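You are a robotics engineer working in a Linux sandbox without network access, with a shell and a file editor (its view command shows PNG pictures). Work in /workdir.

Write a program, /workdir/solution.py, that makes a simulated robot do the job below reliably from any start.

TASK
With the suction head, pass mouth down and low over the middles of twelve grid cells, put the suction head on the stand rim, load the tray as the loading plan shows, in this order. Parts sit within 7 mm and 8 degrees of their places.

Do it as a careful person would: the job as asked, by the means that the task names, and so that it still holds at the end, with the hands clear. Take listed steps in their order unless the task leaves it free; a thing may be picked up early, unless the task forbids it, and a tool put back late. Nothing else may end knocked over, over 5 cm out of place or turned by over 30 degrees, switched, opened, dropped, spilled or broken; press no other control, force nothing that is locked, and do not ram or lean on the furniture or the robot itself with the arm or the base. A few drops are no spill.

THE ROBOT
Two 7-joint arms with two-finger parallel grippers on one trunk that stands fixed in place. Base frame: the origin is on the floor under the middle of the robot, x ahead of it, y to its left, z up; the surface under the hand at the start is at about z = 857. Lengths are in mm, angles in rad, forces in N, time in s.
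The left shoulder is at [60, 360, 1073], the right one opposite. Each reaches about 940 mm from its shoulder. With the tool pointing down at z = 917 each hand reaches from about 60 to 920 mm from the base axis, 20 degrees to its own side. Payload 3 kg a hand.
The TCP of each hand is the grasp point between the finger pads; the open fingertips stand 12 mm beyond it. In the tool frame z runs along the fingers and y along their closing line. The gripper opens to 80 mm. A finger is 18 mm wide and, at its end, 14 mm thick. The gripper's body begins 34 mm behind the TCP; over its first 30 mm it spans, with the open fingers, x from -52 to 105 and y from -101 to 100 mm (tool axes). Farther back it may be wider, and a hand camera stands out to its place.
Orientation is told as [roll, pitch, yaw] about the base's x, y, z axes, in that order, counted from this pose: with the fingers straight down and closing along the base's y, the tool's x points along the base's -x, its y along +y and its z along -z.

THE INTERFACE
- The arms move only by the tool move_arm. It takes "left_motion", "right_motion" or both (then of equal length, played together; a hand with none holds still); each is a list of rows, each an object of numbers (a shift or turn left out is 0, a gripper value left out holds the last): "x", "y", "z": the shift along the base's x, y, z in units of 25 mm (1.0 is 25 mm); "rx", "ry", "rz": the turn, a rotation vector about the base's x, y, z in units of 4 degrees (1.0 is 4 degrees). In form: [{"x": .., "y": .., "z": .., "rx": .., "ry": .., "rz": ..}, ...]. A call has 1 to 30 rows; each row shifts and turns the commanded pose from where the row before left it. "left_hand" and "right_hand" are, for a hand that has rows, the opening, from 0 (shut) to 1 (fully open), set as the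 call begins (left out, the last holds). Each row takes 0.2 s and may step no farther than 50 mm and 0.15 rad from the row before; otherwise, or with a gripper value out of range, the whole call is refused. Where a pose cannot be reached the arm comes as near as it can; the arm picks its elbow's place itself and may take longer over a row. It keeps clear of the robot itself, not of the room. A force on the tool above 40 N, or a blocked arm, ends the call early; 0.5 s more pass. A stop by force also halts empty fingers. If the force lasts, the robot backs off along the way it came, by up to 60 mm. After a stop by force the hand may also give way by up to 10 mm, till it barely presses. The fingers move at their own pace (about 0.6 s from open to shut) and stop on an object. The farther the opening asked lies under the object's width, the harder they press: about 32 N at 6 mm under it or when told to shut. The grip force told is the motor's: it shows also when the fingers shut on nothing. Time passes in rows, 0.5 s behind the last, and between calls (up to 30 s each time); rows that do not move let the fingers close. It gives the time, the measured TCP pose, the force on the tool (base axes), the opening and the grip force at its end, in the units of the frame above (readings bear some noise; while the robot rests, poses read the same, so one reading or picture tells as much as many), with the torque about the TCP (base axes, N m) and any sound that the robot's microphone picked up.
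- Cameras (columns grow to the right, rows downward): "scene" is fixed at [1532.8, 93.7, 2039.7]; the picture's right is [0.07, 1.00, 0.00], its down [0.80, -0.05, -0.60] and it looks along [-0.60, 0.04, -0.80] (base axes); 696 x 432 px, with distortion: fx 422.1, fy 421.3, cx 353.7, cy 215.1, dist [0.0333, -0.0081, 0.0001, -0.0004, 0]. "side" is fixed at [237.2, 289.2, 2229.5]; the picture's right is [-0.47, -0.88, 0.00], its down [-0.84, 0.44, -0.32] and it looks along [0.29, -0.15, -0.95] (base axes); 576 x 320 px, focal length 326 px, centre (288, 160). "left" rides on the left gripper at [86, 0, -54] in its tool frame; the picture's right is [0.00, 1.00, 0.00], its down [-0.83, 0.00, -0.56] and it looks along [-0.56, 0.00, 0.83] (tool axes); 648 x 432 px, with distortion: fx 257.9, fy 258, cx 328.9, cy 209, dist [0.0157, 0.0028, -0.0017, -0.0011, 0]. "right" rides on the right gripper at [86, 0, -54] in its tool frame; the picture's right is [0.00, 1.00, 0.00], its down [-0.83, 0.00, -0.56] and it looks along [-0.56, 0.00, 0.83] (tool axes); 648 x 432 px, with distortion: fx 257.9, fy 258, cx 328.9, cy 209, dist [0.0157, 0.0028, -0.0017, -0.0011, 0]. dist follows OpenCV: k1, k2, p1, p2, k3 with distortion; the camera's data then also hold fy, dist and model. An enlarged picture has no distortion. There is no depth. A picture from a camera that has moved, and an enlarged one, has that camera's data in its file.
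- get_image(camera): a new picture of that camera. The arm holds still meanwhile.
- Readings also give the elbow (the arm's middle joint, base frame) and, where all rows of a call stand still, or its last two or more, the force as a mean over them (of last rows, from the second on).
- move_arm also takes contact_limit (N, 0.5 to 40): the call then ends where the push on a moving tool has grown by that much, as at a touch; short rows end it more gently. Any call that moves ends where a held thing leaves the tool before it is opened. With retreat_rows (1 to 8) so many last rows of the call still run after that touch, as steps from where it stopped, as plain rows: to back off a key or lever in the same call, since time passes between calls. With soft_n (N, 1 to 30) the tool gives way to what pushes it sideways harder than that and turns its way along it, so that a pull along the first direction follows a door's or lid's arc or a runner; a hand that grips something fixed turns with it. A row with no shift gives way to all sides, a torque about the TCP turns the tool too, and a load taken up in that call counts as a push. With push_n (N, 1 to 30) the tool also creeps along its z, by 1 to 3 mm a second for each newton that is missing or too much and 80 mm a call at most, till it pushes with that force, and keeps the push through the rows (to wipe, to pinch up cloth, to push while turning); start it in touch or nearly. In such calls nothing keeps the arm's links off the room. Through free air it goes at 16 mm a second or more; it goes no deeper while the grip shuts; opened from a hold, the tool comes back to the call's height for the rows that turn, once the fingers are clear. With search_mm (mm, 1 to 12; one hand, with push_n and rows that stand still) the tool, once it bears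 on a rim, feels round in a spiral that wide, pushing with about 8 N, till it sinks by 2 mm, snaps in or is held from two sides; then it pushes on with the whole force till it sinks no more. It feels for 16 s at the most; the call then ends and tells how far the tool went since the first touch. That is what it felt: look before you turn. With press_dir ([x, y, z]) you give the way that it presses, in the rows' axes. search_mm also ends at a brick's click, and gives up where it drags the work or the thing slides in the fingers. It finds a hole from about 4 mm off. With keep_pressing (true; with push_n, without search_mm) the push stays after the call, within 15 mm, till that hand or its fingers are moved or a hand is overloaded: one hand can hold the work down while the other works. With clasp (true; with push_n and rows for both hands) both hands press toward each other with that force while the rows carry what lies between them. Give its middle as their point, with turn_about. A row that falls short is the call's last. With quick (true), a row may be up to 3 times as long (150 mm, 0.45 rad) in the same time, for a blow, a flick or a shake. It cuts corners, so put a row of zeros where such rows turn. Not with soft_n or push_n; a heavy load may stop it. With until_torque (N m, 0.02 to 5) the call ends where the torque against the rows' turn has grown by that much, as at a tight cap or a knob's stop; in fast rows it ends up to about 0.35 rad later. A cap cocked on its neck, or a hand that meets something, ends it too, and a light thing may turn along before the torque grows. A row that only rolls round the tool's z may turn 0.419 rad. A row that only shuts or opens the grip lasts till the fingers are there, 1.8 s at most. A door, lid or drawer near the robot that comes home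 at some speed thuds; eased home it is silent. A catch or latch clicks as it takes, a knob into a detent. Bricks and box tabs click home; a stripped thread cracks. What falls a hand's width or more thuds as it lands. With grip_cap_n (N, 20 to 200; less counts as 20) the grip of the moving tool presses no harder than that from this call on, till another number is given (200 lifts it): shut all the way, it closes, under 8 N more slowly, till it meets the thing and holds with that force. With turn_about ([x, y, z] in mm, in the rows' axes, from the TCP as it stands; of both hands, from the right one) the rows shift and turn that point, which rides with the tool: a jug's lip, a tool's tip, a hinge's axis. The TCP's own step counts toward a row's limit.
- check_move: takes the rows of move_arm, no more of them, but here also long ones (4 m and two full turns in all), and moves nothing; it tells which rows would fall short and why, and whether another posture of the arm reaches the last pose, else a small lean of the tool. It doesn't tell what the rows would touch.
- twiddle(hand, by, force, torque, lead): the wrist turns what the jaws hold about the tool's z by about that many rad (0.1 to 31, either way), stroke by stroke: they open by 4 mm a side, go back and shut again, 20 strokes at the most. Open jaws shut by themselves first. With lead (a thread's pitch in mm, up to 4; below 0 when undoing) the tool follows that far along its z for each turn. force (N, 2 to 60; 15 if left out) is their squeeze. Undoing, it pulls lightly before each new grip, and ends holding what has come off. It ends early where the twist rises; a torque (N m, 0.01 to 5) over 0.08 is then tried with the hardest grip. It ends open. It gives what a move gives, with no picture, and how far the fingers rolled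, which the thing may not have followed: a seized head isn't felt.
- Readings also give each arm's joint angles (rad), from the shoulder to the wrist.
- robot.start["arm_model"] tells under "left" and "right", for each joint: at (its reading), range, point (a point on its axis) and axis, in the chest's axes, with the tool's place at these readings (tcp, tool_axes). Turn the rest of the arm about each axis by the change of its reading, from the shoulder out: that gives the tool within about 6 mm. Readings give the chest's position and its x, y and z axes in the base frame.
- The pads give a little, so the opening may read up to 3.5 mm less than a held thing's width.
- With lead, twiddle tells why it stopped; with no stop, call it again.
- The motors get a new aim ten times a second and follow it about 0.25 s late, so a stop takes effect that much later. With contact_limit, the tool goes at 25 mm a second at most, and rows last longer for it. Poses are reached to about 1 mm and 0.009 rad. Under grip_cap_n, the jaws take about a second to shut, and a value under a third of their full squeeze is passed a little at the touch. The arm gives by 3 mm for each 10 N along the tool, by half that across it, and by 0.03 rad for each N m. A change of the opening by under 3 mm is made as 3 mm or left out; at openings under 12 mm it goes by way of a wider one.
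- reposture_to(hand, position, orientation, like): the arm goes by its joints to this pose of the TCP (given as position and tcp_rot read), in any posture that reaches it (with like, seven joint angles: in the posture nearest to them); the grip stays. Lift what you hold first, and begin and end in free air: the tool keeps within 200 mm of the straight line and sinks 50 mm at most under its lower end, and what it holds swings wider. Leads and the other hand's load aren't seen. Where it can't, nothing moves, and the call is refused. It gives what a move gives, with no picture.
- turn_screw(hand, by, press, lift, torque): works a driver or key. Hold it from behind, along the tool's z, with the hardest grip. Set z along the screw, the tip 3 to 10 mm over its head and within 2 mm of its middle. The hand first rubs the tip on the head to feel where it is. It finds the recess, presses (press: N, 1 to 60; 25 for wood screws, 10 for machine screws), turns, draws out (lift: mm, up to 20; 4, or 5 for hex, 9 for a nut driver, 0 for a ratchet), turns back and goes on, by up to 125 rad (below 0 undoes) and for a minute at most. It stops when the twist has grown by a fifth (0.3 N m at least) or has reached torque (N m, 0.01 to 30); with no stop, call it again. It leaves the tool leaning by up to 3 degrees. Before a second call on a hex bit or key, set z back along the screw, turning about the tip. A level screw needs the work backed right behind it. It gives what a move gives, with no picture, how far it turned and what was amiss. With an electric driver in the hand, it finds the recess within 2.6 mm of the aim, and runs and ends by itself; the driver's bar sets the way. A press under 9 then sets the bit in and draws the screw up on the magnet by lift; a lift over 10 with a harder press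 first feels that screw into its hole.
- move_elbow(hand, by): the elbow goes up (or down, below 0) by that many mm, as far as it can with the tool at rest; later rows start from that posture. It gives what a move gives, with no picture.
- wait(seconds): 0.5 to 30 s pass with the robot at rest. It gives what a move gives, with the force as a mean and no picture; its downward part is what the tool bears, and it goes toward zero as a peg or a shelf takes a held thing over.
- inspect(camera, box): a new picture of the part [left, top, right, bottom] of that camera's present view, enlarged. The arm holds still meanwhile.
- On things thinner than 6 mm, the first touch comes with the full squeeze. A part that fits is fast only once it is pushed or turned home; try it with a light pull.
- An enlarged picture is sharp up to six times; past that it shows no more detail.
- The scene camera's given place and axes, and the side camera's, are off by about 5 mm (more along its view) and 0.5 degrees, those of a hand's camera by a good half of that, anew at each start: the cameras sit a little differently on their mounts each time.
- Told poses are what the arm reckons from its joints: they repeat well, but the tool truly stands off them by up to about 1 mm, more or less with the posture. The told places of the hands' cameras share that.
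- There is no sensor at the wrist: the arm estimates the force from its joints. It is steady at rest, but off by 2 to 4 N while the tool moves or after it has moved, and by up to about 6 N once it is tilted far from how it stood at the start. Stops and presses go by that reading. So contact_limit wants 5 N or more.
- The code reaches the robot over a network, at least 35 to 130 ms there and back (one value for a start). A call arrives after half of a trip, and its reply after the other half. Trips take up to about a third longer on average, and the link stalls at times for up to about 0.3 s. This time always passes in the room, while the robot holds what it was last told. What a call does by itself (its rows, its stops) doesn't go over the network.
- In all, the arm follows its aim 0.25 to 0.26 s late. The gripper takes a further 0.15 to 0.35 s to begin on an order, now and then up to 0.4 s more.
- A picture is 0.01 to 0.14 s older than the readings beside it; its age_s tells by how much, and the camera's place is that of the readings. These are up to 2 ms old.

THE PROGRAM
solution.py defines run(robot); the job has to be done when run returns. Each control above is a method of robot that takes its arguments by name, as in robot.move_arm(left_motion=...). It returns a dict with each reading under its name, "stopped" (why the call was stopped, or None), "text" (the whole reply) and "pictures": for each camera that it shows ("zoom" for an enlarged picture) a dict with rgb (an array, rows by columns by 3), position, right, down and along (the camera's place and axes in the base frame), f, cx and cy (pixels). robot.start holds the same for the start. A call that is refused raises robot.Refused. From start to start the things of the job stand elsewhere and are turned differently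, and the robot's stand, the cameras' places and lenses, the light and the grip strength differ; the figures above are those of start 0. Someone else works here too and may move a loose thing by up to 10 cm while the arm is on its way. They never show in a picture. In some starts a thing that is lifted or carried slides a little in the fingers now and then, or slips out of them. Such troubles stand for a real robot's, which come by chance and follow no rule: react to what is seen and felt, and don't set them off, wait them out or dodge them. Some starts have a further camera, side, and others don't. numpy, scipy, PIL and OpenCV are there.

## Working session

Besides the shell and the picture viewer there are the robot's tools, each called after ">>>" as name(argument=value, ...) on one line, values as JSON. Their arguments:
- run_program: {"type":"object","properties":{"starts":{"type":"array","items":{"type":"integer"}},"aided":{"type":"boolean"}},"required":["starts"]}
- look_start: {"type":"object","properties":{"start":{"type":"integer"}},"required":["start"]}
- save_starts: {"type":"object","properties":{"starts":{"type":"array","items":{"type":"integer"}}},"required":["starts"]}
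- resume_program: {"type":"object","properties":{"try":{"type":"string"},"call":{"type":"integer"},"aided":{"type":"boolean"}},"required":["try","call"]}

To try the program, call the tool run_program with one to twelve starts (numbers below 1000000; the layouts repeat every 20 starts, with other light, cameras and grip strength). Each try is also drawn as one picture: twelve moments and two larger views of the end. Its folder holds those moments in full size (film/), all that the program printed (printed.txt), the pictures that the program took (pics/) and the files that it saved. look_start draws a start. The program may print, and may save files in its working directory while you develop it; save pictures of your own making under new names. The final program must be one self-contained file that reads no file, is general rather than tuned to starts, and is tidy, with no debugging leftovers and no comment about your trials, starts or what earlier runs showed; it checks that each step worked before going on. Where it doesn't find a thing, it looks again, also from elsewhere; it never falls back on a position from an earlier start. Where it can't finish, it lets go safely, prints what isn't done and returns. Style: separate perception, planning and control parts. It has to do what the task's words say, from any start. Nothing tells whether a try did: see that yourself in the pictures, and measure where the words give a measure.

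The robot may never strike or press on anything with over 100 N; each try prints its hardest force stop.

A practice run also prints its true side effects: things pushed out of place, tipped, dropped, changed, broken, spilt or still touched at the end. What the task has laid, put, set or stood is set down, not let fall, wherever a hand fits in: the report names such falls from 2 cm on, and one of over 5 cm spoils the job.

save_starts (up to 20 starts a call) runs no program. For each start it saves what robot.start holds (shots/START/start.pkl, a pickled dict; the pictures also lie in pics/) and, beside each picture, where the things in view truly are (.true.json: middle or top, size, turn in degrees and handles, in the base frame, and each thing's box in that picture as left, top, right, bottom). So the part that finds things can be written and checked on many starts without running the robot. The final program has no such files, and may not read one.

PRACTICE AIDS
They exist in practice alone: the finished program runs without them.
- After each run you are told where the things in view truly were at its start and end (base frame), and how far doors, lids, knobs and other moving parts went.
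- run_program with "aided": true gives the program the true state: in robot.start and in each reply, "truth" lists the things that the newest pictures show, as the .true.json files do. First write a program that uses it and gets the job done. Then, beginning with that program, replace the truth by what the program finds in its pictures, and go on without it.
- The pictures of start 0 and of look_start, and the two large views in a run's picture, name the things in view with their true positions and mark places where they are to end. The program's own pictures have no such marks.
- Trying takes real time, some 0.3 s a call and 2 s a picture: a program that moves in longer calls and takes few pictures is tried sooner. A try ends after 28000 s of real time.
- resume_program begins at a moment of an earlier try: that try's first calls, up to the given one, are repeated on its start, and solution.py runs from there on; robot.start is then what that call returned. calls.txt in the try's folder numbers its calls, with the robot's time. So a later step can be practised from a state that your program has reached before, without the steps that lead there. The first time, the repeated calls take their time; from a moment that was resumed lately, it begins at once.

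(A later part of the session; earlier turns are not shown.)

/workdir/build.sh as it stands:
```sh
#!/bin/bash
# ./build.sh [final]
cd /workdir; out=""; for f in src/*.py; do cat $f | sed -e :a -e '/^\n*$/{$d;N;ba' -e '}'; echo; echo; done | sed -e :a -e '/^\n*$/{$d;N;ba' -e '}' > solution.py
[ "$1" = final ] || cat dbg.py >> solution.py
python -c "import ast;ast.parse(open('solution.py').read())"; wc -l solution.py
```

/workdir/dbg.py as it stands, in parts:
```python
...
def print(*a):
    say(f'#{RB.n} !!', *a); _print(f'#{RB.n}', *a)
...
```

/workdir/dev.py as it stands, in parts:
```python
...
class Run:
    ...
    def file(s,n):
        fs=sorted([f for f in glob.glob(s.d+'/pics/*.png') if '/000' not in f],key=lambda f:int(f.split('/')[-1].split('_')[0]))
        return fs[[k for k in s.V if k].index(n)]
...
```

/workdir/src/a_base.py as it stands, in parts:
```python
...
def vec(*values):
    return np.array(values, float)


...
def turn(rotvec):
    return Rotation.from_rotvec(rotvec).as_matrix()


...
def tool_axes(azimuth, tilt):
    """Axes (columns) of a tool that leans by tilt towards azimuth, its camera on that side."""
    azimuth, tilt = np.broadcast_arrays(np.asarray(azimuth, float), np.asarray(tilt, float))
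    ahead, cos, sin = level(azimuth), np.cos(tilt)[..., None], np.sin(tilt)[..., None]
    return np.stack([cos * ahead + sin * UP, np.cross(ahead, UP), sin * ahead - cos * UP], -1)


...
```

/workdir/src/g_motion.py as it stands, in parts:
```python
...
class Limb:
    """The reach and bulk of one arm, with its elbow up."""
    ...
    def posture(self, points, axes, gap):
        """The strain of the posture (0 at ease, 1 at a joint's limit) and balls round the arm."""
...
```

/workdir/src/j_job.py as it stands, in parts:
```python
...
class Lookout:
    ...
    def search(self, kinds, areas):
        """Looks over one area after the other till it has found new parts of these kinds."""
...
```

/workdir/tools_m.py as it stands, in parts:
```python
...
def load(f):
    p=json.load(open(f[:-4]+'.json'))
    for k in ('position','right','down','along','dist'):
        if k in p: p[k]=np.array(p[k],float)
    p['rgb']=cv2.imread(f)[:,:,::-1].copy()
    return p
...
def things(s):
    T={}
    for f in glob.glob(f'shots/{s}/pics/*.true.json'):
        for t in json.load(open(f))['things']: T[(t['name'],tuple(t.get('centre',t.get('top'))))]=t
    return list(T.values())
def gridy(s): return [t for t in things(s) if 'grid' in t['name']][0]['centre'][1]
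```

View /workdir/v/a.png

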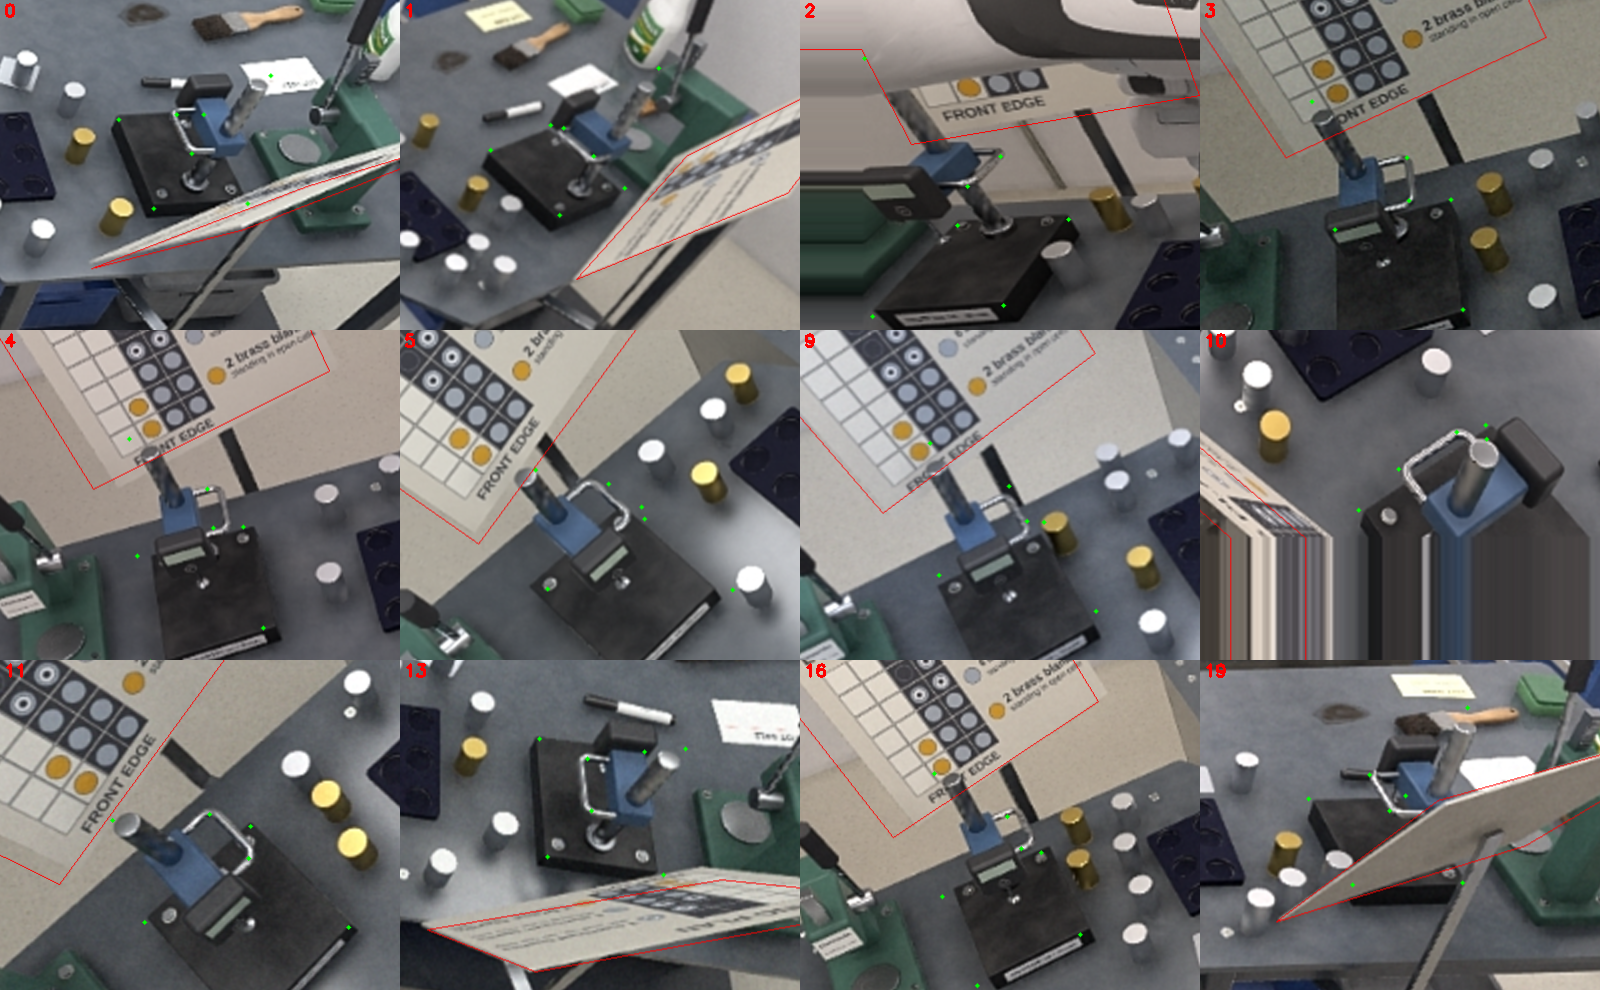

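```bash
cd /workdir && cat > t35.py <<'E'
from dev import *
for s in range(20):
    gy=tools_m.gridy(s); C=vec(802,gy,840); T=tools_m.things(s)
    out=[f"{t['name'][:14]} {vec(*t['centre'])-C} {np.degrees(np.arctan2(t['axis'][1],t['axis'][0])) if 'axis' in t else ''}" for t in T if 'gauge' in t['name'] or 'press' in t['name']]
    near=[(vec(*t['centre'])-C)[:2].astype(int).tolist() for t in T if 'blank' in t['name'] and t['centre'][1]-gy>560]
    print(s,out,near)
E
python t35.py; ls t17.py t18.py; cat t18.py
```

```text
0 [] [[-228, 578], [-125, 564], [21, 580]]
1 [] [[-47, 574], [-286, 581]]
2 [] [[-104, 602], [28, 595]]
3 [] [[-91, 602], [3, 585]]
4 [] []
5 [] [[-217, 609], [30, 568]]
6 [] [[-27, 579], [35, 608], [-106, 572]]
7 [] [[-49, 600], [-185, 594]]
8 [] [[-18, 586], [-218, 574], [41, 581]]
9 [] [[-239, 582], [-2, 622]]
10 [] []
11 [] [[-246, 567], [-117, 580], [-45, 561]]
12 [] [[-75, 582], [-335, 561], [55, 573]]
13 [] [[-23, 587], [-218, 561]]
14 [] [[-225, 562]]
15 [] [[-269, 585]]
16 [] [[-246, 593], [31, 594], [-61, 615]]
17 [] [[-195, 576]]
18 ['gauge power ke [-128.  718.  181.] 0.0'] [[60, 651], [59, 570], [-265, 580]]
19 [] [[-27, 622], [-70, 566]]
t17.py
t18.py
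exec(open('dev.py').read())
L=Limb(1,vec(60,360,1073)); R=Limb(-1,vec(60,-360,1073))
for gy in (101,102,104):
  tray=Tray(vec(802,gy,840),0,np.zeros((2,2)))
  for limb in (L,R):
    o=[]
    for h in np.arange(.6,1.06,.05):
        lead=max(12*np.sin(h)-9*np.cos(h),0); ax=tool_axes(0,h); held=Part('bush',vec(lead,0,1),UP).in_tool(np.zeros(3),ax)
        pl=plan_placing(limb,tray,[],held,tray.seat((4,3))[None]); o.append(f'{h:.2f}:{pl.cost:.1f}/{limb.posture(pl.pose.point+4*UP,pl.pose.axes,30)[0]:.2f}')
    print(gy,limb.side,*o)
for s in (1,):
    T=tools_m.things(s); print([(t['name'][:3],t['centre']) for t in T if 'centre' in t])
```

```bash
cd /workdir && cat > t35.py <<'E'
from dev import *
import re
seen={}
for f in sorted(glob.glob('runs/*/views.pkl')):
    s=int(re.search(r'start(\d+)',f).group(1))%20
    try: V=pickle.load(open(f,'rb'))
    except Exception as e: continue
    for v in V:
        T=v.get('truth') or []
        for t in (T['things'] if isinstance(T,dict) else T):
            if 'centre' in t and not any(w in t['name'] for w in ('blank','bush','head','grid','cover')):
                seen.setdefault(t['name'],{})[s]=(vec(*t['centre'])-vec(802,tools_m.gridy(s),840)).astype(int).tolist()+([round(float(np.degrees(np.arctan2(t['axis'][1],t['axis'][0]))))] if 'axis' in t else [t.get('yaw')])+[t.get('size')]
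for k,d in seen.items():
    A=np.array([v[:3] for v in d.values()]); print(k,len(d),A.min(0),A.max(0),list(d.values())[0][3:], [v[3] for v in d.values()] if 'gauge' in k else '')
print(seen.get('gauge power key'))
E
python t35.py
```

```text
black nest plate 6 [-99 -66 -40] [-98 -64 -40] [-90.0, [127.0, 185.0, 10.0]] 
vent button 6 [  -4 -276   60] [  50 -141   83] [0, None] 
sliding carrier plate 6 [-22   4 -14] [-22   5 -14] [180, None] 
gauge carriage 6 [-79 716 191] [-79 717 191] [0, None] [0, 0, 0, 0, 0, 0]
gauge power key 6 [-128  718  181] [-127  719  181] [0, None] [0, 0, 0, 0, 0, 0]
gauge plunger 5 [-112  718  135] [-112  719  135] [0, None] [0, 0, 0, 0, 0]
finished part carrier 6 [-219 -710   36] [-175 -688   36] [-90.0, [127.0, 185.0, 13.0]] 
abrasive disc 6 [   1 -802  121] [   1 -801  121] [0, None] 
disc deburrer cord 6 [ -25 -670   56] [ -25 -670   56] [None, None] 
steel parts tray 5 [ -1  -1 -28] [ -1   0 -28] [-90.0, [334.0, 521.0, 40.0]] 
press lever 2 [-88 884 303] [-88 884 303] [-90, None] 
parts scale 3 [-272 -892   39] [-272 -891   39] [-90.0, [170.0, 220.0, 18.0]] 
parts scale tare button 2 [-358 -947   49] [-358 -947   49] [0, None] 
disc deburrer plug 2 [  41 -655   72] [  41 -654   72] [-90.0, [36.0, 40.0, 43.0]] 
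{1: [-128, 718, 181, 0, None], 0: [-128, 718, 181, 0, None], 10: [-128, 718, 181, 0, None], 18: [-128, 718, 181, 0, None], 3: [-127, 719, 181, 0, None], 4: [-127, 719, 181, 0, None]}
```

```bash
cd /workdir && ls runs/016_start18*/ && grep -rh "blocked" runs/*/*.txt | cut -c1-260 | sort | uniq -c | sort -rn | head; cat lg.sh; ./lg.sh 016_start18 350 375 220
```

```text
calls.txt
film
film.png
log.txt
pics
printed.txt
solution.py
views.pkl
      1   #71 STOP stopped in row 5 (right hand): the arm was blocked; the comm
      1   #364 STOP stopped in row 5 (left hand): the arm was blocked (forearm o
#!/bin/bash
# lg.sh runprefix from to
awk -v a=$2 -v b=$3 '{ if (match($0,/#[0-9]+/)) n=substr($0,RSTART+1,RLENGTH-1)+0; if (n>=a && n<=b) print }' runs/$1/log.txt | grep -v "tray change" | sed 's/  */ /g; s/\[ /[/g; s/ \]/]/g; s/true tilt/tt/' | cut -c1-${4:-200}
 #351 released off[-1. -0.2 -0.] lean 1 err[0.4 -0.6 0.6] tt 0
#351 !! no hand gets a good grip on the aluminium blank
#351 t777 PICK left alumi top[746.7 361.7 929.] lean 0 tilt 0.80 swing 1.0 hold 0.80 cost 2.8
 #354 review alumi top[746.9 361.7 929.] lean 0 err[-0.1 -0.2 -1.] tt 0
 #356 review alumi top[746.7 361.5 928.8] lean 0 err[-0.2 -0.4 -1.2] tt 0
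 #359 hold 0.79 side 0.0 top[2.6 0.1 0.4] s0.54 gap 34.3 foot[-59. 560.3 54.4] lean 0 q3 -0.8 err[-0.7 -0. -1.] tt 1
 #359 INSERT (0, 3) seat[-165.7 -95.2 -45.]
 #362 hold 0.78 side 0.0 top[2.7 -0.1 0.7] s0.41 gap 34.3 foot[-198.1 -58.2 26.] lean 0 q3 0.3 err[0.4 -0.4 -1.5] tt 1
 #364 STOP stopped in row 5 (left hand): the arm was blocked (forearm o
 #365 hold 0.79 side 0.0 top[2.7 -0.1 0.3] s0.53 gap 34.3 foot[-165.1 -95.1 -39.3] lean 0 q3 0.4 err[0.1 0.2 -0.7] tt 1
 #369 released off[0.4 0.3 0.] lean 0 err[-0.1 0.3 0.6] tt 0
#369 !! no hand gets a good grip on the aluminium blank
#369 !! no hand gets a good grip on the aluminium blank
#369 !! no hand gets a good grip on the aluminium blank
#369 !! no hand gets a good grip on the aluminium blank
#369 !! no hand gets a good grip on the aluminium blank
#369 !! no hand gets a good grip on the aluminium blank
#369 !! no hand gets a good grip on the aluminium blank
#369 !! no hand gets a good grip on the aluminium blank
```

```bash
cd /workdir && sed -n 360,368p runs/016_start18/calls.txt | cut -c1-400; python - <<'E'
from dev import *
R=Run('016_start18')
for n in (359,362,365,369):
    r=R.V[n]; print(n,np.round(r['q'],2),r['elbow'])
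    j=json.load(open(R.file(n)[:-4]+'.json')); print({k:v for k,v in j.items() if k in('position','age_s')})
d=pickle.load(open('shots/18/start.pkl','rb')); print(d['arm_model']['left']['range'])
E
ls runs/016_start18/film
```

```text
360 798.9 s move_arm
361 803.5 s move_arm
362 803.6 s get_image
363 806.0 s move_arm
364 809.6 s move_arm
365 809.6 s get_image
366 811.4 s move_arm
367 813.4 s move_arm
368 815.2 s move_arm
359 [ 0.8  0.6 -0.8  1.9 -0.7  0.6 -1.4] [260.1, 241.0, 1301.9]
{'position': [757.4, 378.6, 1052.2], 'age_s': 0.049}
362 [ 0.6  0.9  0.3  1.5 -1.   0.1 -2.4] [296.8, 188.9, 1219.1]
{'position': [616.3, -270.7, 1023.8], 'age_s': 0.021}
365 [ 0.6  1.2  0.4  1.1 -0.9  0.2 -2.5] [314.9, 163.0, 1123.1]
{'position': [650.1, -308.5, 958.2], 'age_s': 0.022}
369 [ 0.5  1.   0.4  1.3 -0.9  0.2 -2.5] [311.0, 179.9, 1179.0]
{'position': [641.7, -299.9, 1023.5], 'age_s': 0.051}
[[-2.86234, 2.86234], [-1.72788, 1.72788], [-2.86234, 2.86234], [0.10472, 3.03687], [-2.86234, 2.86234], [-0.57596, 3.12414], [-3.64774, 2.07694]]
00_0s.png
01_24s.png
02_51s.png
03_93s.png
04_156s.png
05_231s.png
06_303s.png
07_380s.png
08_477s.png
09_593s.png
10_741s.png
11_905s.png
```

```bash
cd /workdir && cat > solution.py <<'E'
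def run(robot):
    print(robot.start['stopped'])
    print(robot.start['text'][:1500])
E
```

```text
(no output)
```

>>> resume_program(try="016_start18", call=364, aided=true)

```text
start 18: the program ran to its end; ended at 810 s after 0 calls; force stops 0; side effects: blank is still touched; picture: runs/017_start18/film.png
truly, at the start (base frame, mm): suction head middle [693.0, -468.0, 890.0], turned 178.0 degrees; steel cell grid middle [802.0, -198.0, 817.0], turned -90.0 degrees; stand rim top [850.0, -472.0, 860.0], turned -90.0 degrees; aluminium blank middle [542.0, 215.0, 902.0], turned -51.0 degrees; aluminium blank middle [798.0, 245.0, 900.0], turned 115.0 degrees; aluminium blank middle [862.0, 453.0, 900.0], turned 58.0 degrees; aluminium blank middle [861.0, 372.0, 900.0], turned 129.0 degrees; aluminium blank middle [806.0, 161.0, 900.0], turned 178.0 degrees; aluminium blank middle [747.0, 362.0, 900.0], turned -148.0 degrees; brass blank middle [890.0, 240.0, 900.0], turned -125.0 degrees; brass blank middle [537.0, 382.0, 900.0], turned 126.0 degrees; machined bush middle [533.0, -923.0, 902.0], turned -90.0 degrees; machined bush middle [500.0, -806.0, 899.0], turned -110.0 degrees; machined bush middle [418.0, -878.0, 899.0], turned 54.0 degrees; gauge power key middle [674.0, 520.0, 1021.0], slid to -0.0 (shut 0.0, open 2.0); marker pen middle [530.0, 600.0, 879.0], turned -98.0 degrees
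truly, at the end (base frame, mm): suction head middle [851.0, -474.0, 890.0], turned 179.0 degrees; steel cell grid middle [802.0, -197.0, 817.0], turned -90.0 degrees; stand rim top [850.0, -472.0, 860.0], turned -90.0 degrees; aluminium blank middle [703.0, -295.0, 825.0], turned -114.0 degrees; aluminium blank middle [772.0, -231.0, 825.0], turned 62.0 degrees; aluminium blank middle [862.0, 453.0, 900.0], turned 58.0 degrees; aluminium blank middle [636.0, -228.0, 825.0], turned 75.0 degrees; aluminium blank middle [771.0, -295.0, 825.0], turned 114.0 degrees; aluminium blank middle [636.0, -293.0, 832.0], turned 105.0 degrees; brass blank middle [703.0, -168.0, 825.0], turned -168.0 degrees; brass blank middle [636.0, -165.0, 825.0], turned 7.0 degrees; machined bush middle [833.0, -296.0, 824.0], turned -35.0 degrees; machined bush middle [901.0, -296.0, 824.0], turned -61.0 degrees; machined bush middle [833.0, -231.0, 824.0], turned 119.0 degrees; black nest plate middle [704.0, -262.0, 800.0], turned -91.0 degrees; sliding carrier plate middle [780.0, -194.0, 826.0], slid to 0.0 (shut 0.0, open 240.0)
truly, parts that move: gauge power key slides from 0 (shut) to 2 (open) mm: -0 at the start, -0 to -0 on the way, -0 at the end; vent button slides from 0 (shut) to 3 (open) mm: -0 at the start, -0 to -0 on the way, -0 at the end; sliding carrier plate slides from 0 (shut) to 240 (open) mm: 0 at the start, 0 to 0 on the way, 0 at the end; gauge carriage slides from 0 (shut) to 85 (open) mm: 0 at the start, 0 to 0 on the way, 0 at the end; gauge plunger slides from 0 (shut) to 25 (open) mm: -0 at the start, -0 to -0 on the way, -0 at the end; press lever turns from 0 (shut) to 70 (open) degrees: -0 at the start, -0 to -0 on the way, -0 at the end; abrasive disc turns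 from 0 (shut) to 360 (open) degrees: 0 at the start, 0 to 0 on the way, 0 at the end
stopped in row 5 (left hand): the arm was blocked (forearm on something outside); the commanded pose is now the measured one
time_s: 809.6
left_position: [635.2, -291.4, 859.8]
left_tcp_rot: [0.002, 0.784, 2.295]
left_contact_force: [1.1, 2.9, 0.9]
left_ft_torque: [0.09, 0.29, -0.2]
left_finger_gap: 34.3
left_finger_force: 27.1
left_joint angles: [0.569, 1.176, 0.361, 1.101, -0.934, 0.175, -2.543]
left_elbow: [315.2, 163.1, 1122.9]
right_position: [449.8, -601.9, 1182.9]
right_tcp_rot: [0.002, 0.148, 2.29]
right_contact_force: [-1.5, 1.1, 0.2]
right_ft_torque: [-0.15, -0.13, 0.04]
right_finger_gap: 48.9
right_finger_force: 0.0
right_joint angles: [-0.965, -0.44, 0.361, 2.241, 0.126, 1.175, -2.955]
right_elbow: [47.0, -289.9, 1392.1]
left joints allow a turn about the tool's z of: [1.222, -5.934]
the left forearm leant on something, up to 17 N
chest position: [-0.0, -0.1, 1073.1]
chest axes: [[1.0, 0.0, 0.0], [0.0, 1.0, 0.0], [0.0, 0.0, 1.0]]
stops so far: 1
stopped in row 5 (left hand): the arm was blocked (forearm on something outside); the commanded pose is now the measured one
```

```bash
cd /workdir && ./build.sh >/dev/null; ls runs/017_start18/ runs/017_start18/film; python -c "
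import cv2; print(cv2.imread('runs/017_start18/film.png').shape)"
```

```text
runs/017_start18/:
calls.txt
film
film.png
printed.txt
solution.py

runs/017_start18/film:
00_0s.png
01_24s.png
02_51s.png
03_93s.png
04_156s.png
05_231s.png
06_272s.png
07_340s.png
08_427s.png
09_530s.png
10_664s.png
11_810s.png
(1000, 1280, 3)
```

View /workdir/runs/017_start18/film.png

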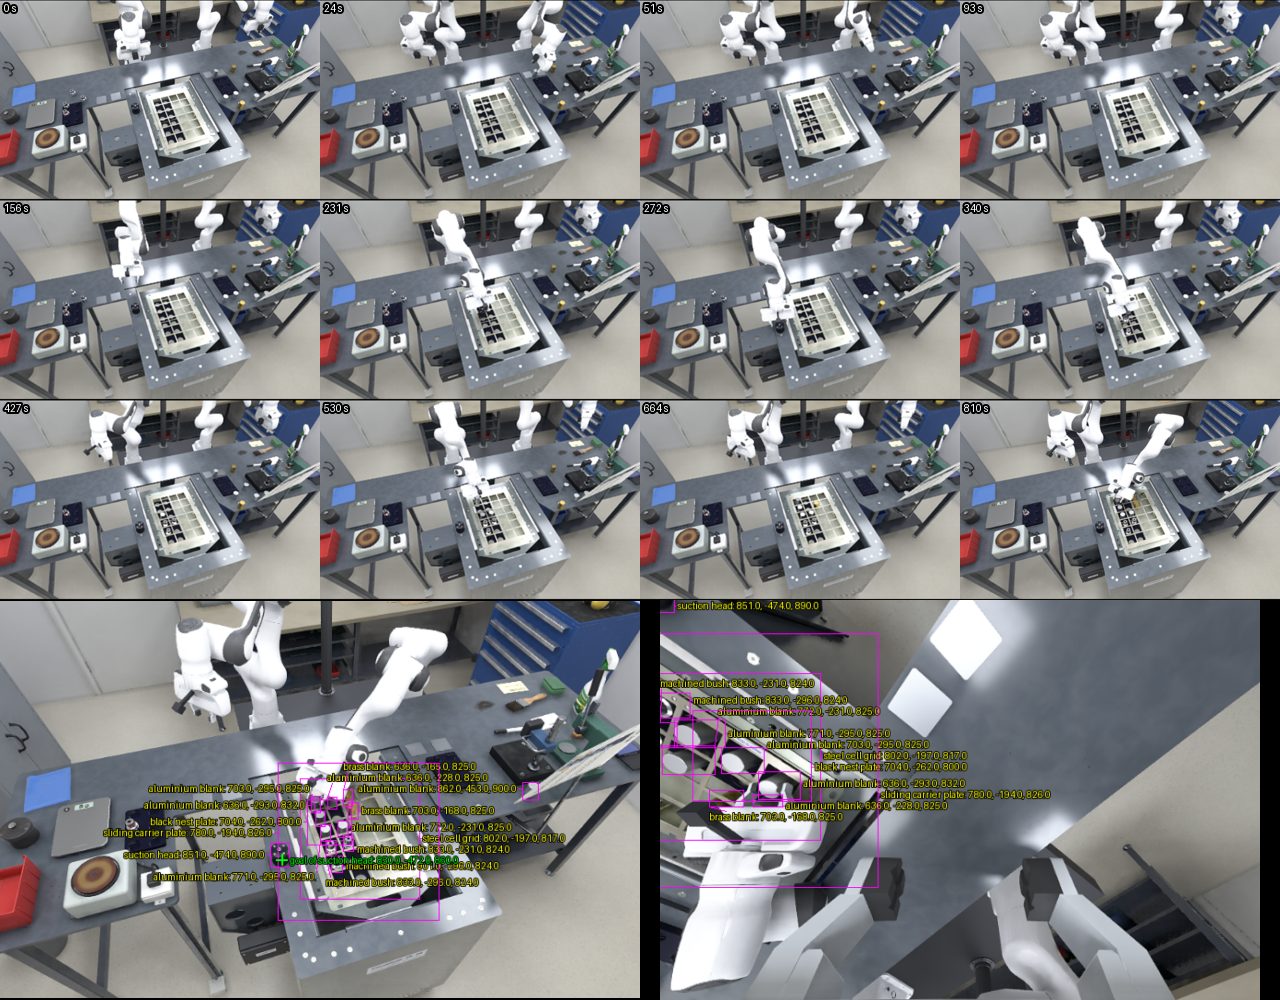

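```bash
cd /workdir && cat > t36.py <<'E'
from dev import *
d=pickle.load(open('shots/18/start.pkl','rb')); M=d['arm_model']['left']
def joints(q,M=M):
    P=np.array(M['point'],float); A=np.array(M['axis'],float); tcp=vec(*M['tcp']); P=np.r_[P,[tcp]]
    for k in range(7):
        Rm=turn(A[k]*(q[k]-M['at'][k])); P[k+1:]=P[k]+(P[k+1:]-P[k])@Rm.T; A[k+1:]=A[k+1:]@Rm.T
    return P+d['chest position'],A
if __name__=='__main__':
    P,A=joints([0.569, 1.176, 0.361, 1.101, -0.934, 0.175, -2.543]); print(P); np.set_printoptions(precision=2); print(A)
    L=Limb(1,vec(60,360,1073)); s,b,r=L.posture(vec(635.2,-291.4,859.8),tool_axes(2.295-np.pi,0.784),34); print(s,b[-6:],r[-6:])
    print(joints(M['at'])[0])
E
python t36.py
```

```text
[[  60.   359.9 1073.1]
 [  60.   359.9 1073.1]
 [ 305.7  202.8 1194.7]
 [ 315.   162.2 1123.5]
 [ 541.9 -110.8  955.3]
 [ 541.9 -110.8  955.3]
 [ 588.7 -238.9  930.9]
 [ 635.3 -292.   860.1]]
[[ 0.    0.   -1.  ]
 [ 0.54  0.84  0.  ]
 [-0.78  0.5  -0.38]
 [ 0.62  0.71 -0.33]
 [-0.45  0.66  0.6 ]
 [ 0.88  0.25  0.4 ]
 [-0.47  0.53  0.71]]
0.22546049213952044 [[ 574.38 -222.64  951.85]
 [ 538.36 -181.92 1006.38]
 [ 530.86 -105.42  944.24]
 [ 463.39 -164.98  944.24]
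 [ 433.97  -63.65  998.94]
 [ 370.81    7.89 1053.64]] [55. 62. 58. 58. 70. 65.]
[[  60.   359.9 1073.1]
 [  60.   359.9 1073.1]
 [ -59.4  301.7 1359.8]
 [   7.5  335.2 1394.5]
 [ 356.4  509.  1346.2]
 [ 356.4  509.  1346.2]
 [ 435.3  548.2 1239.2]
 [ 435.3  548.2 1139.2]]
```

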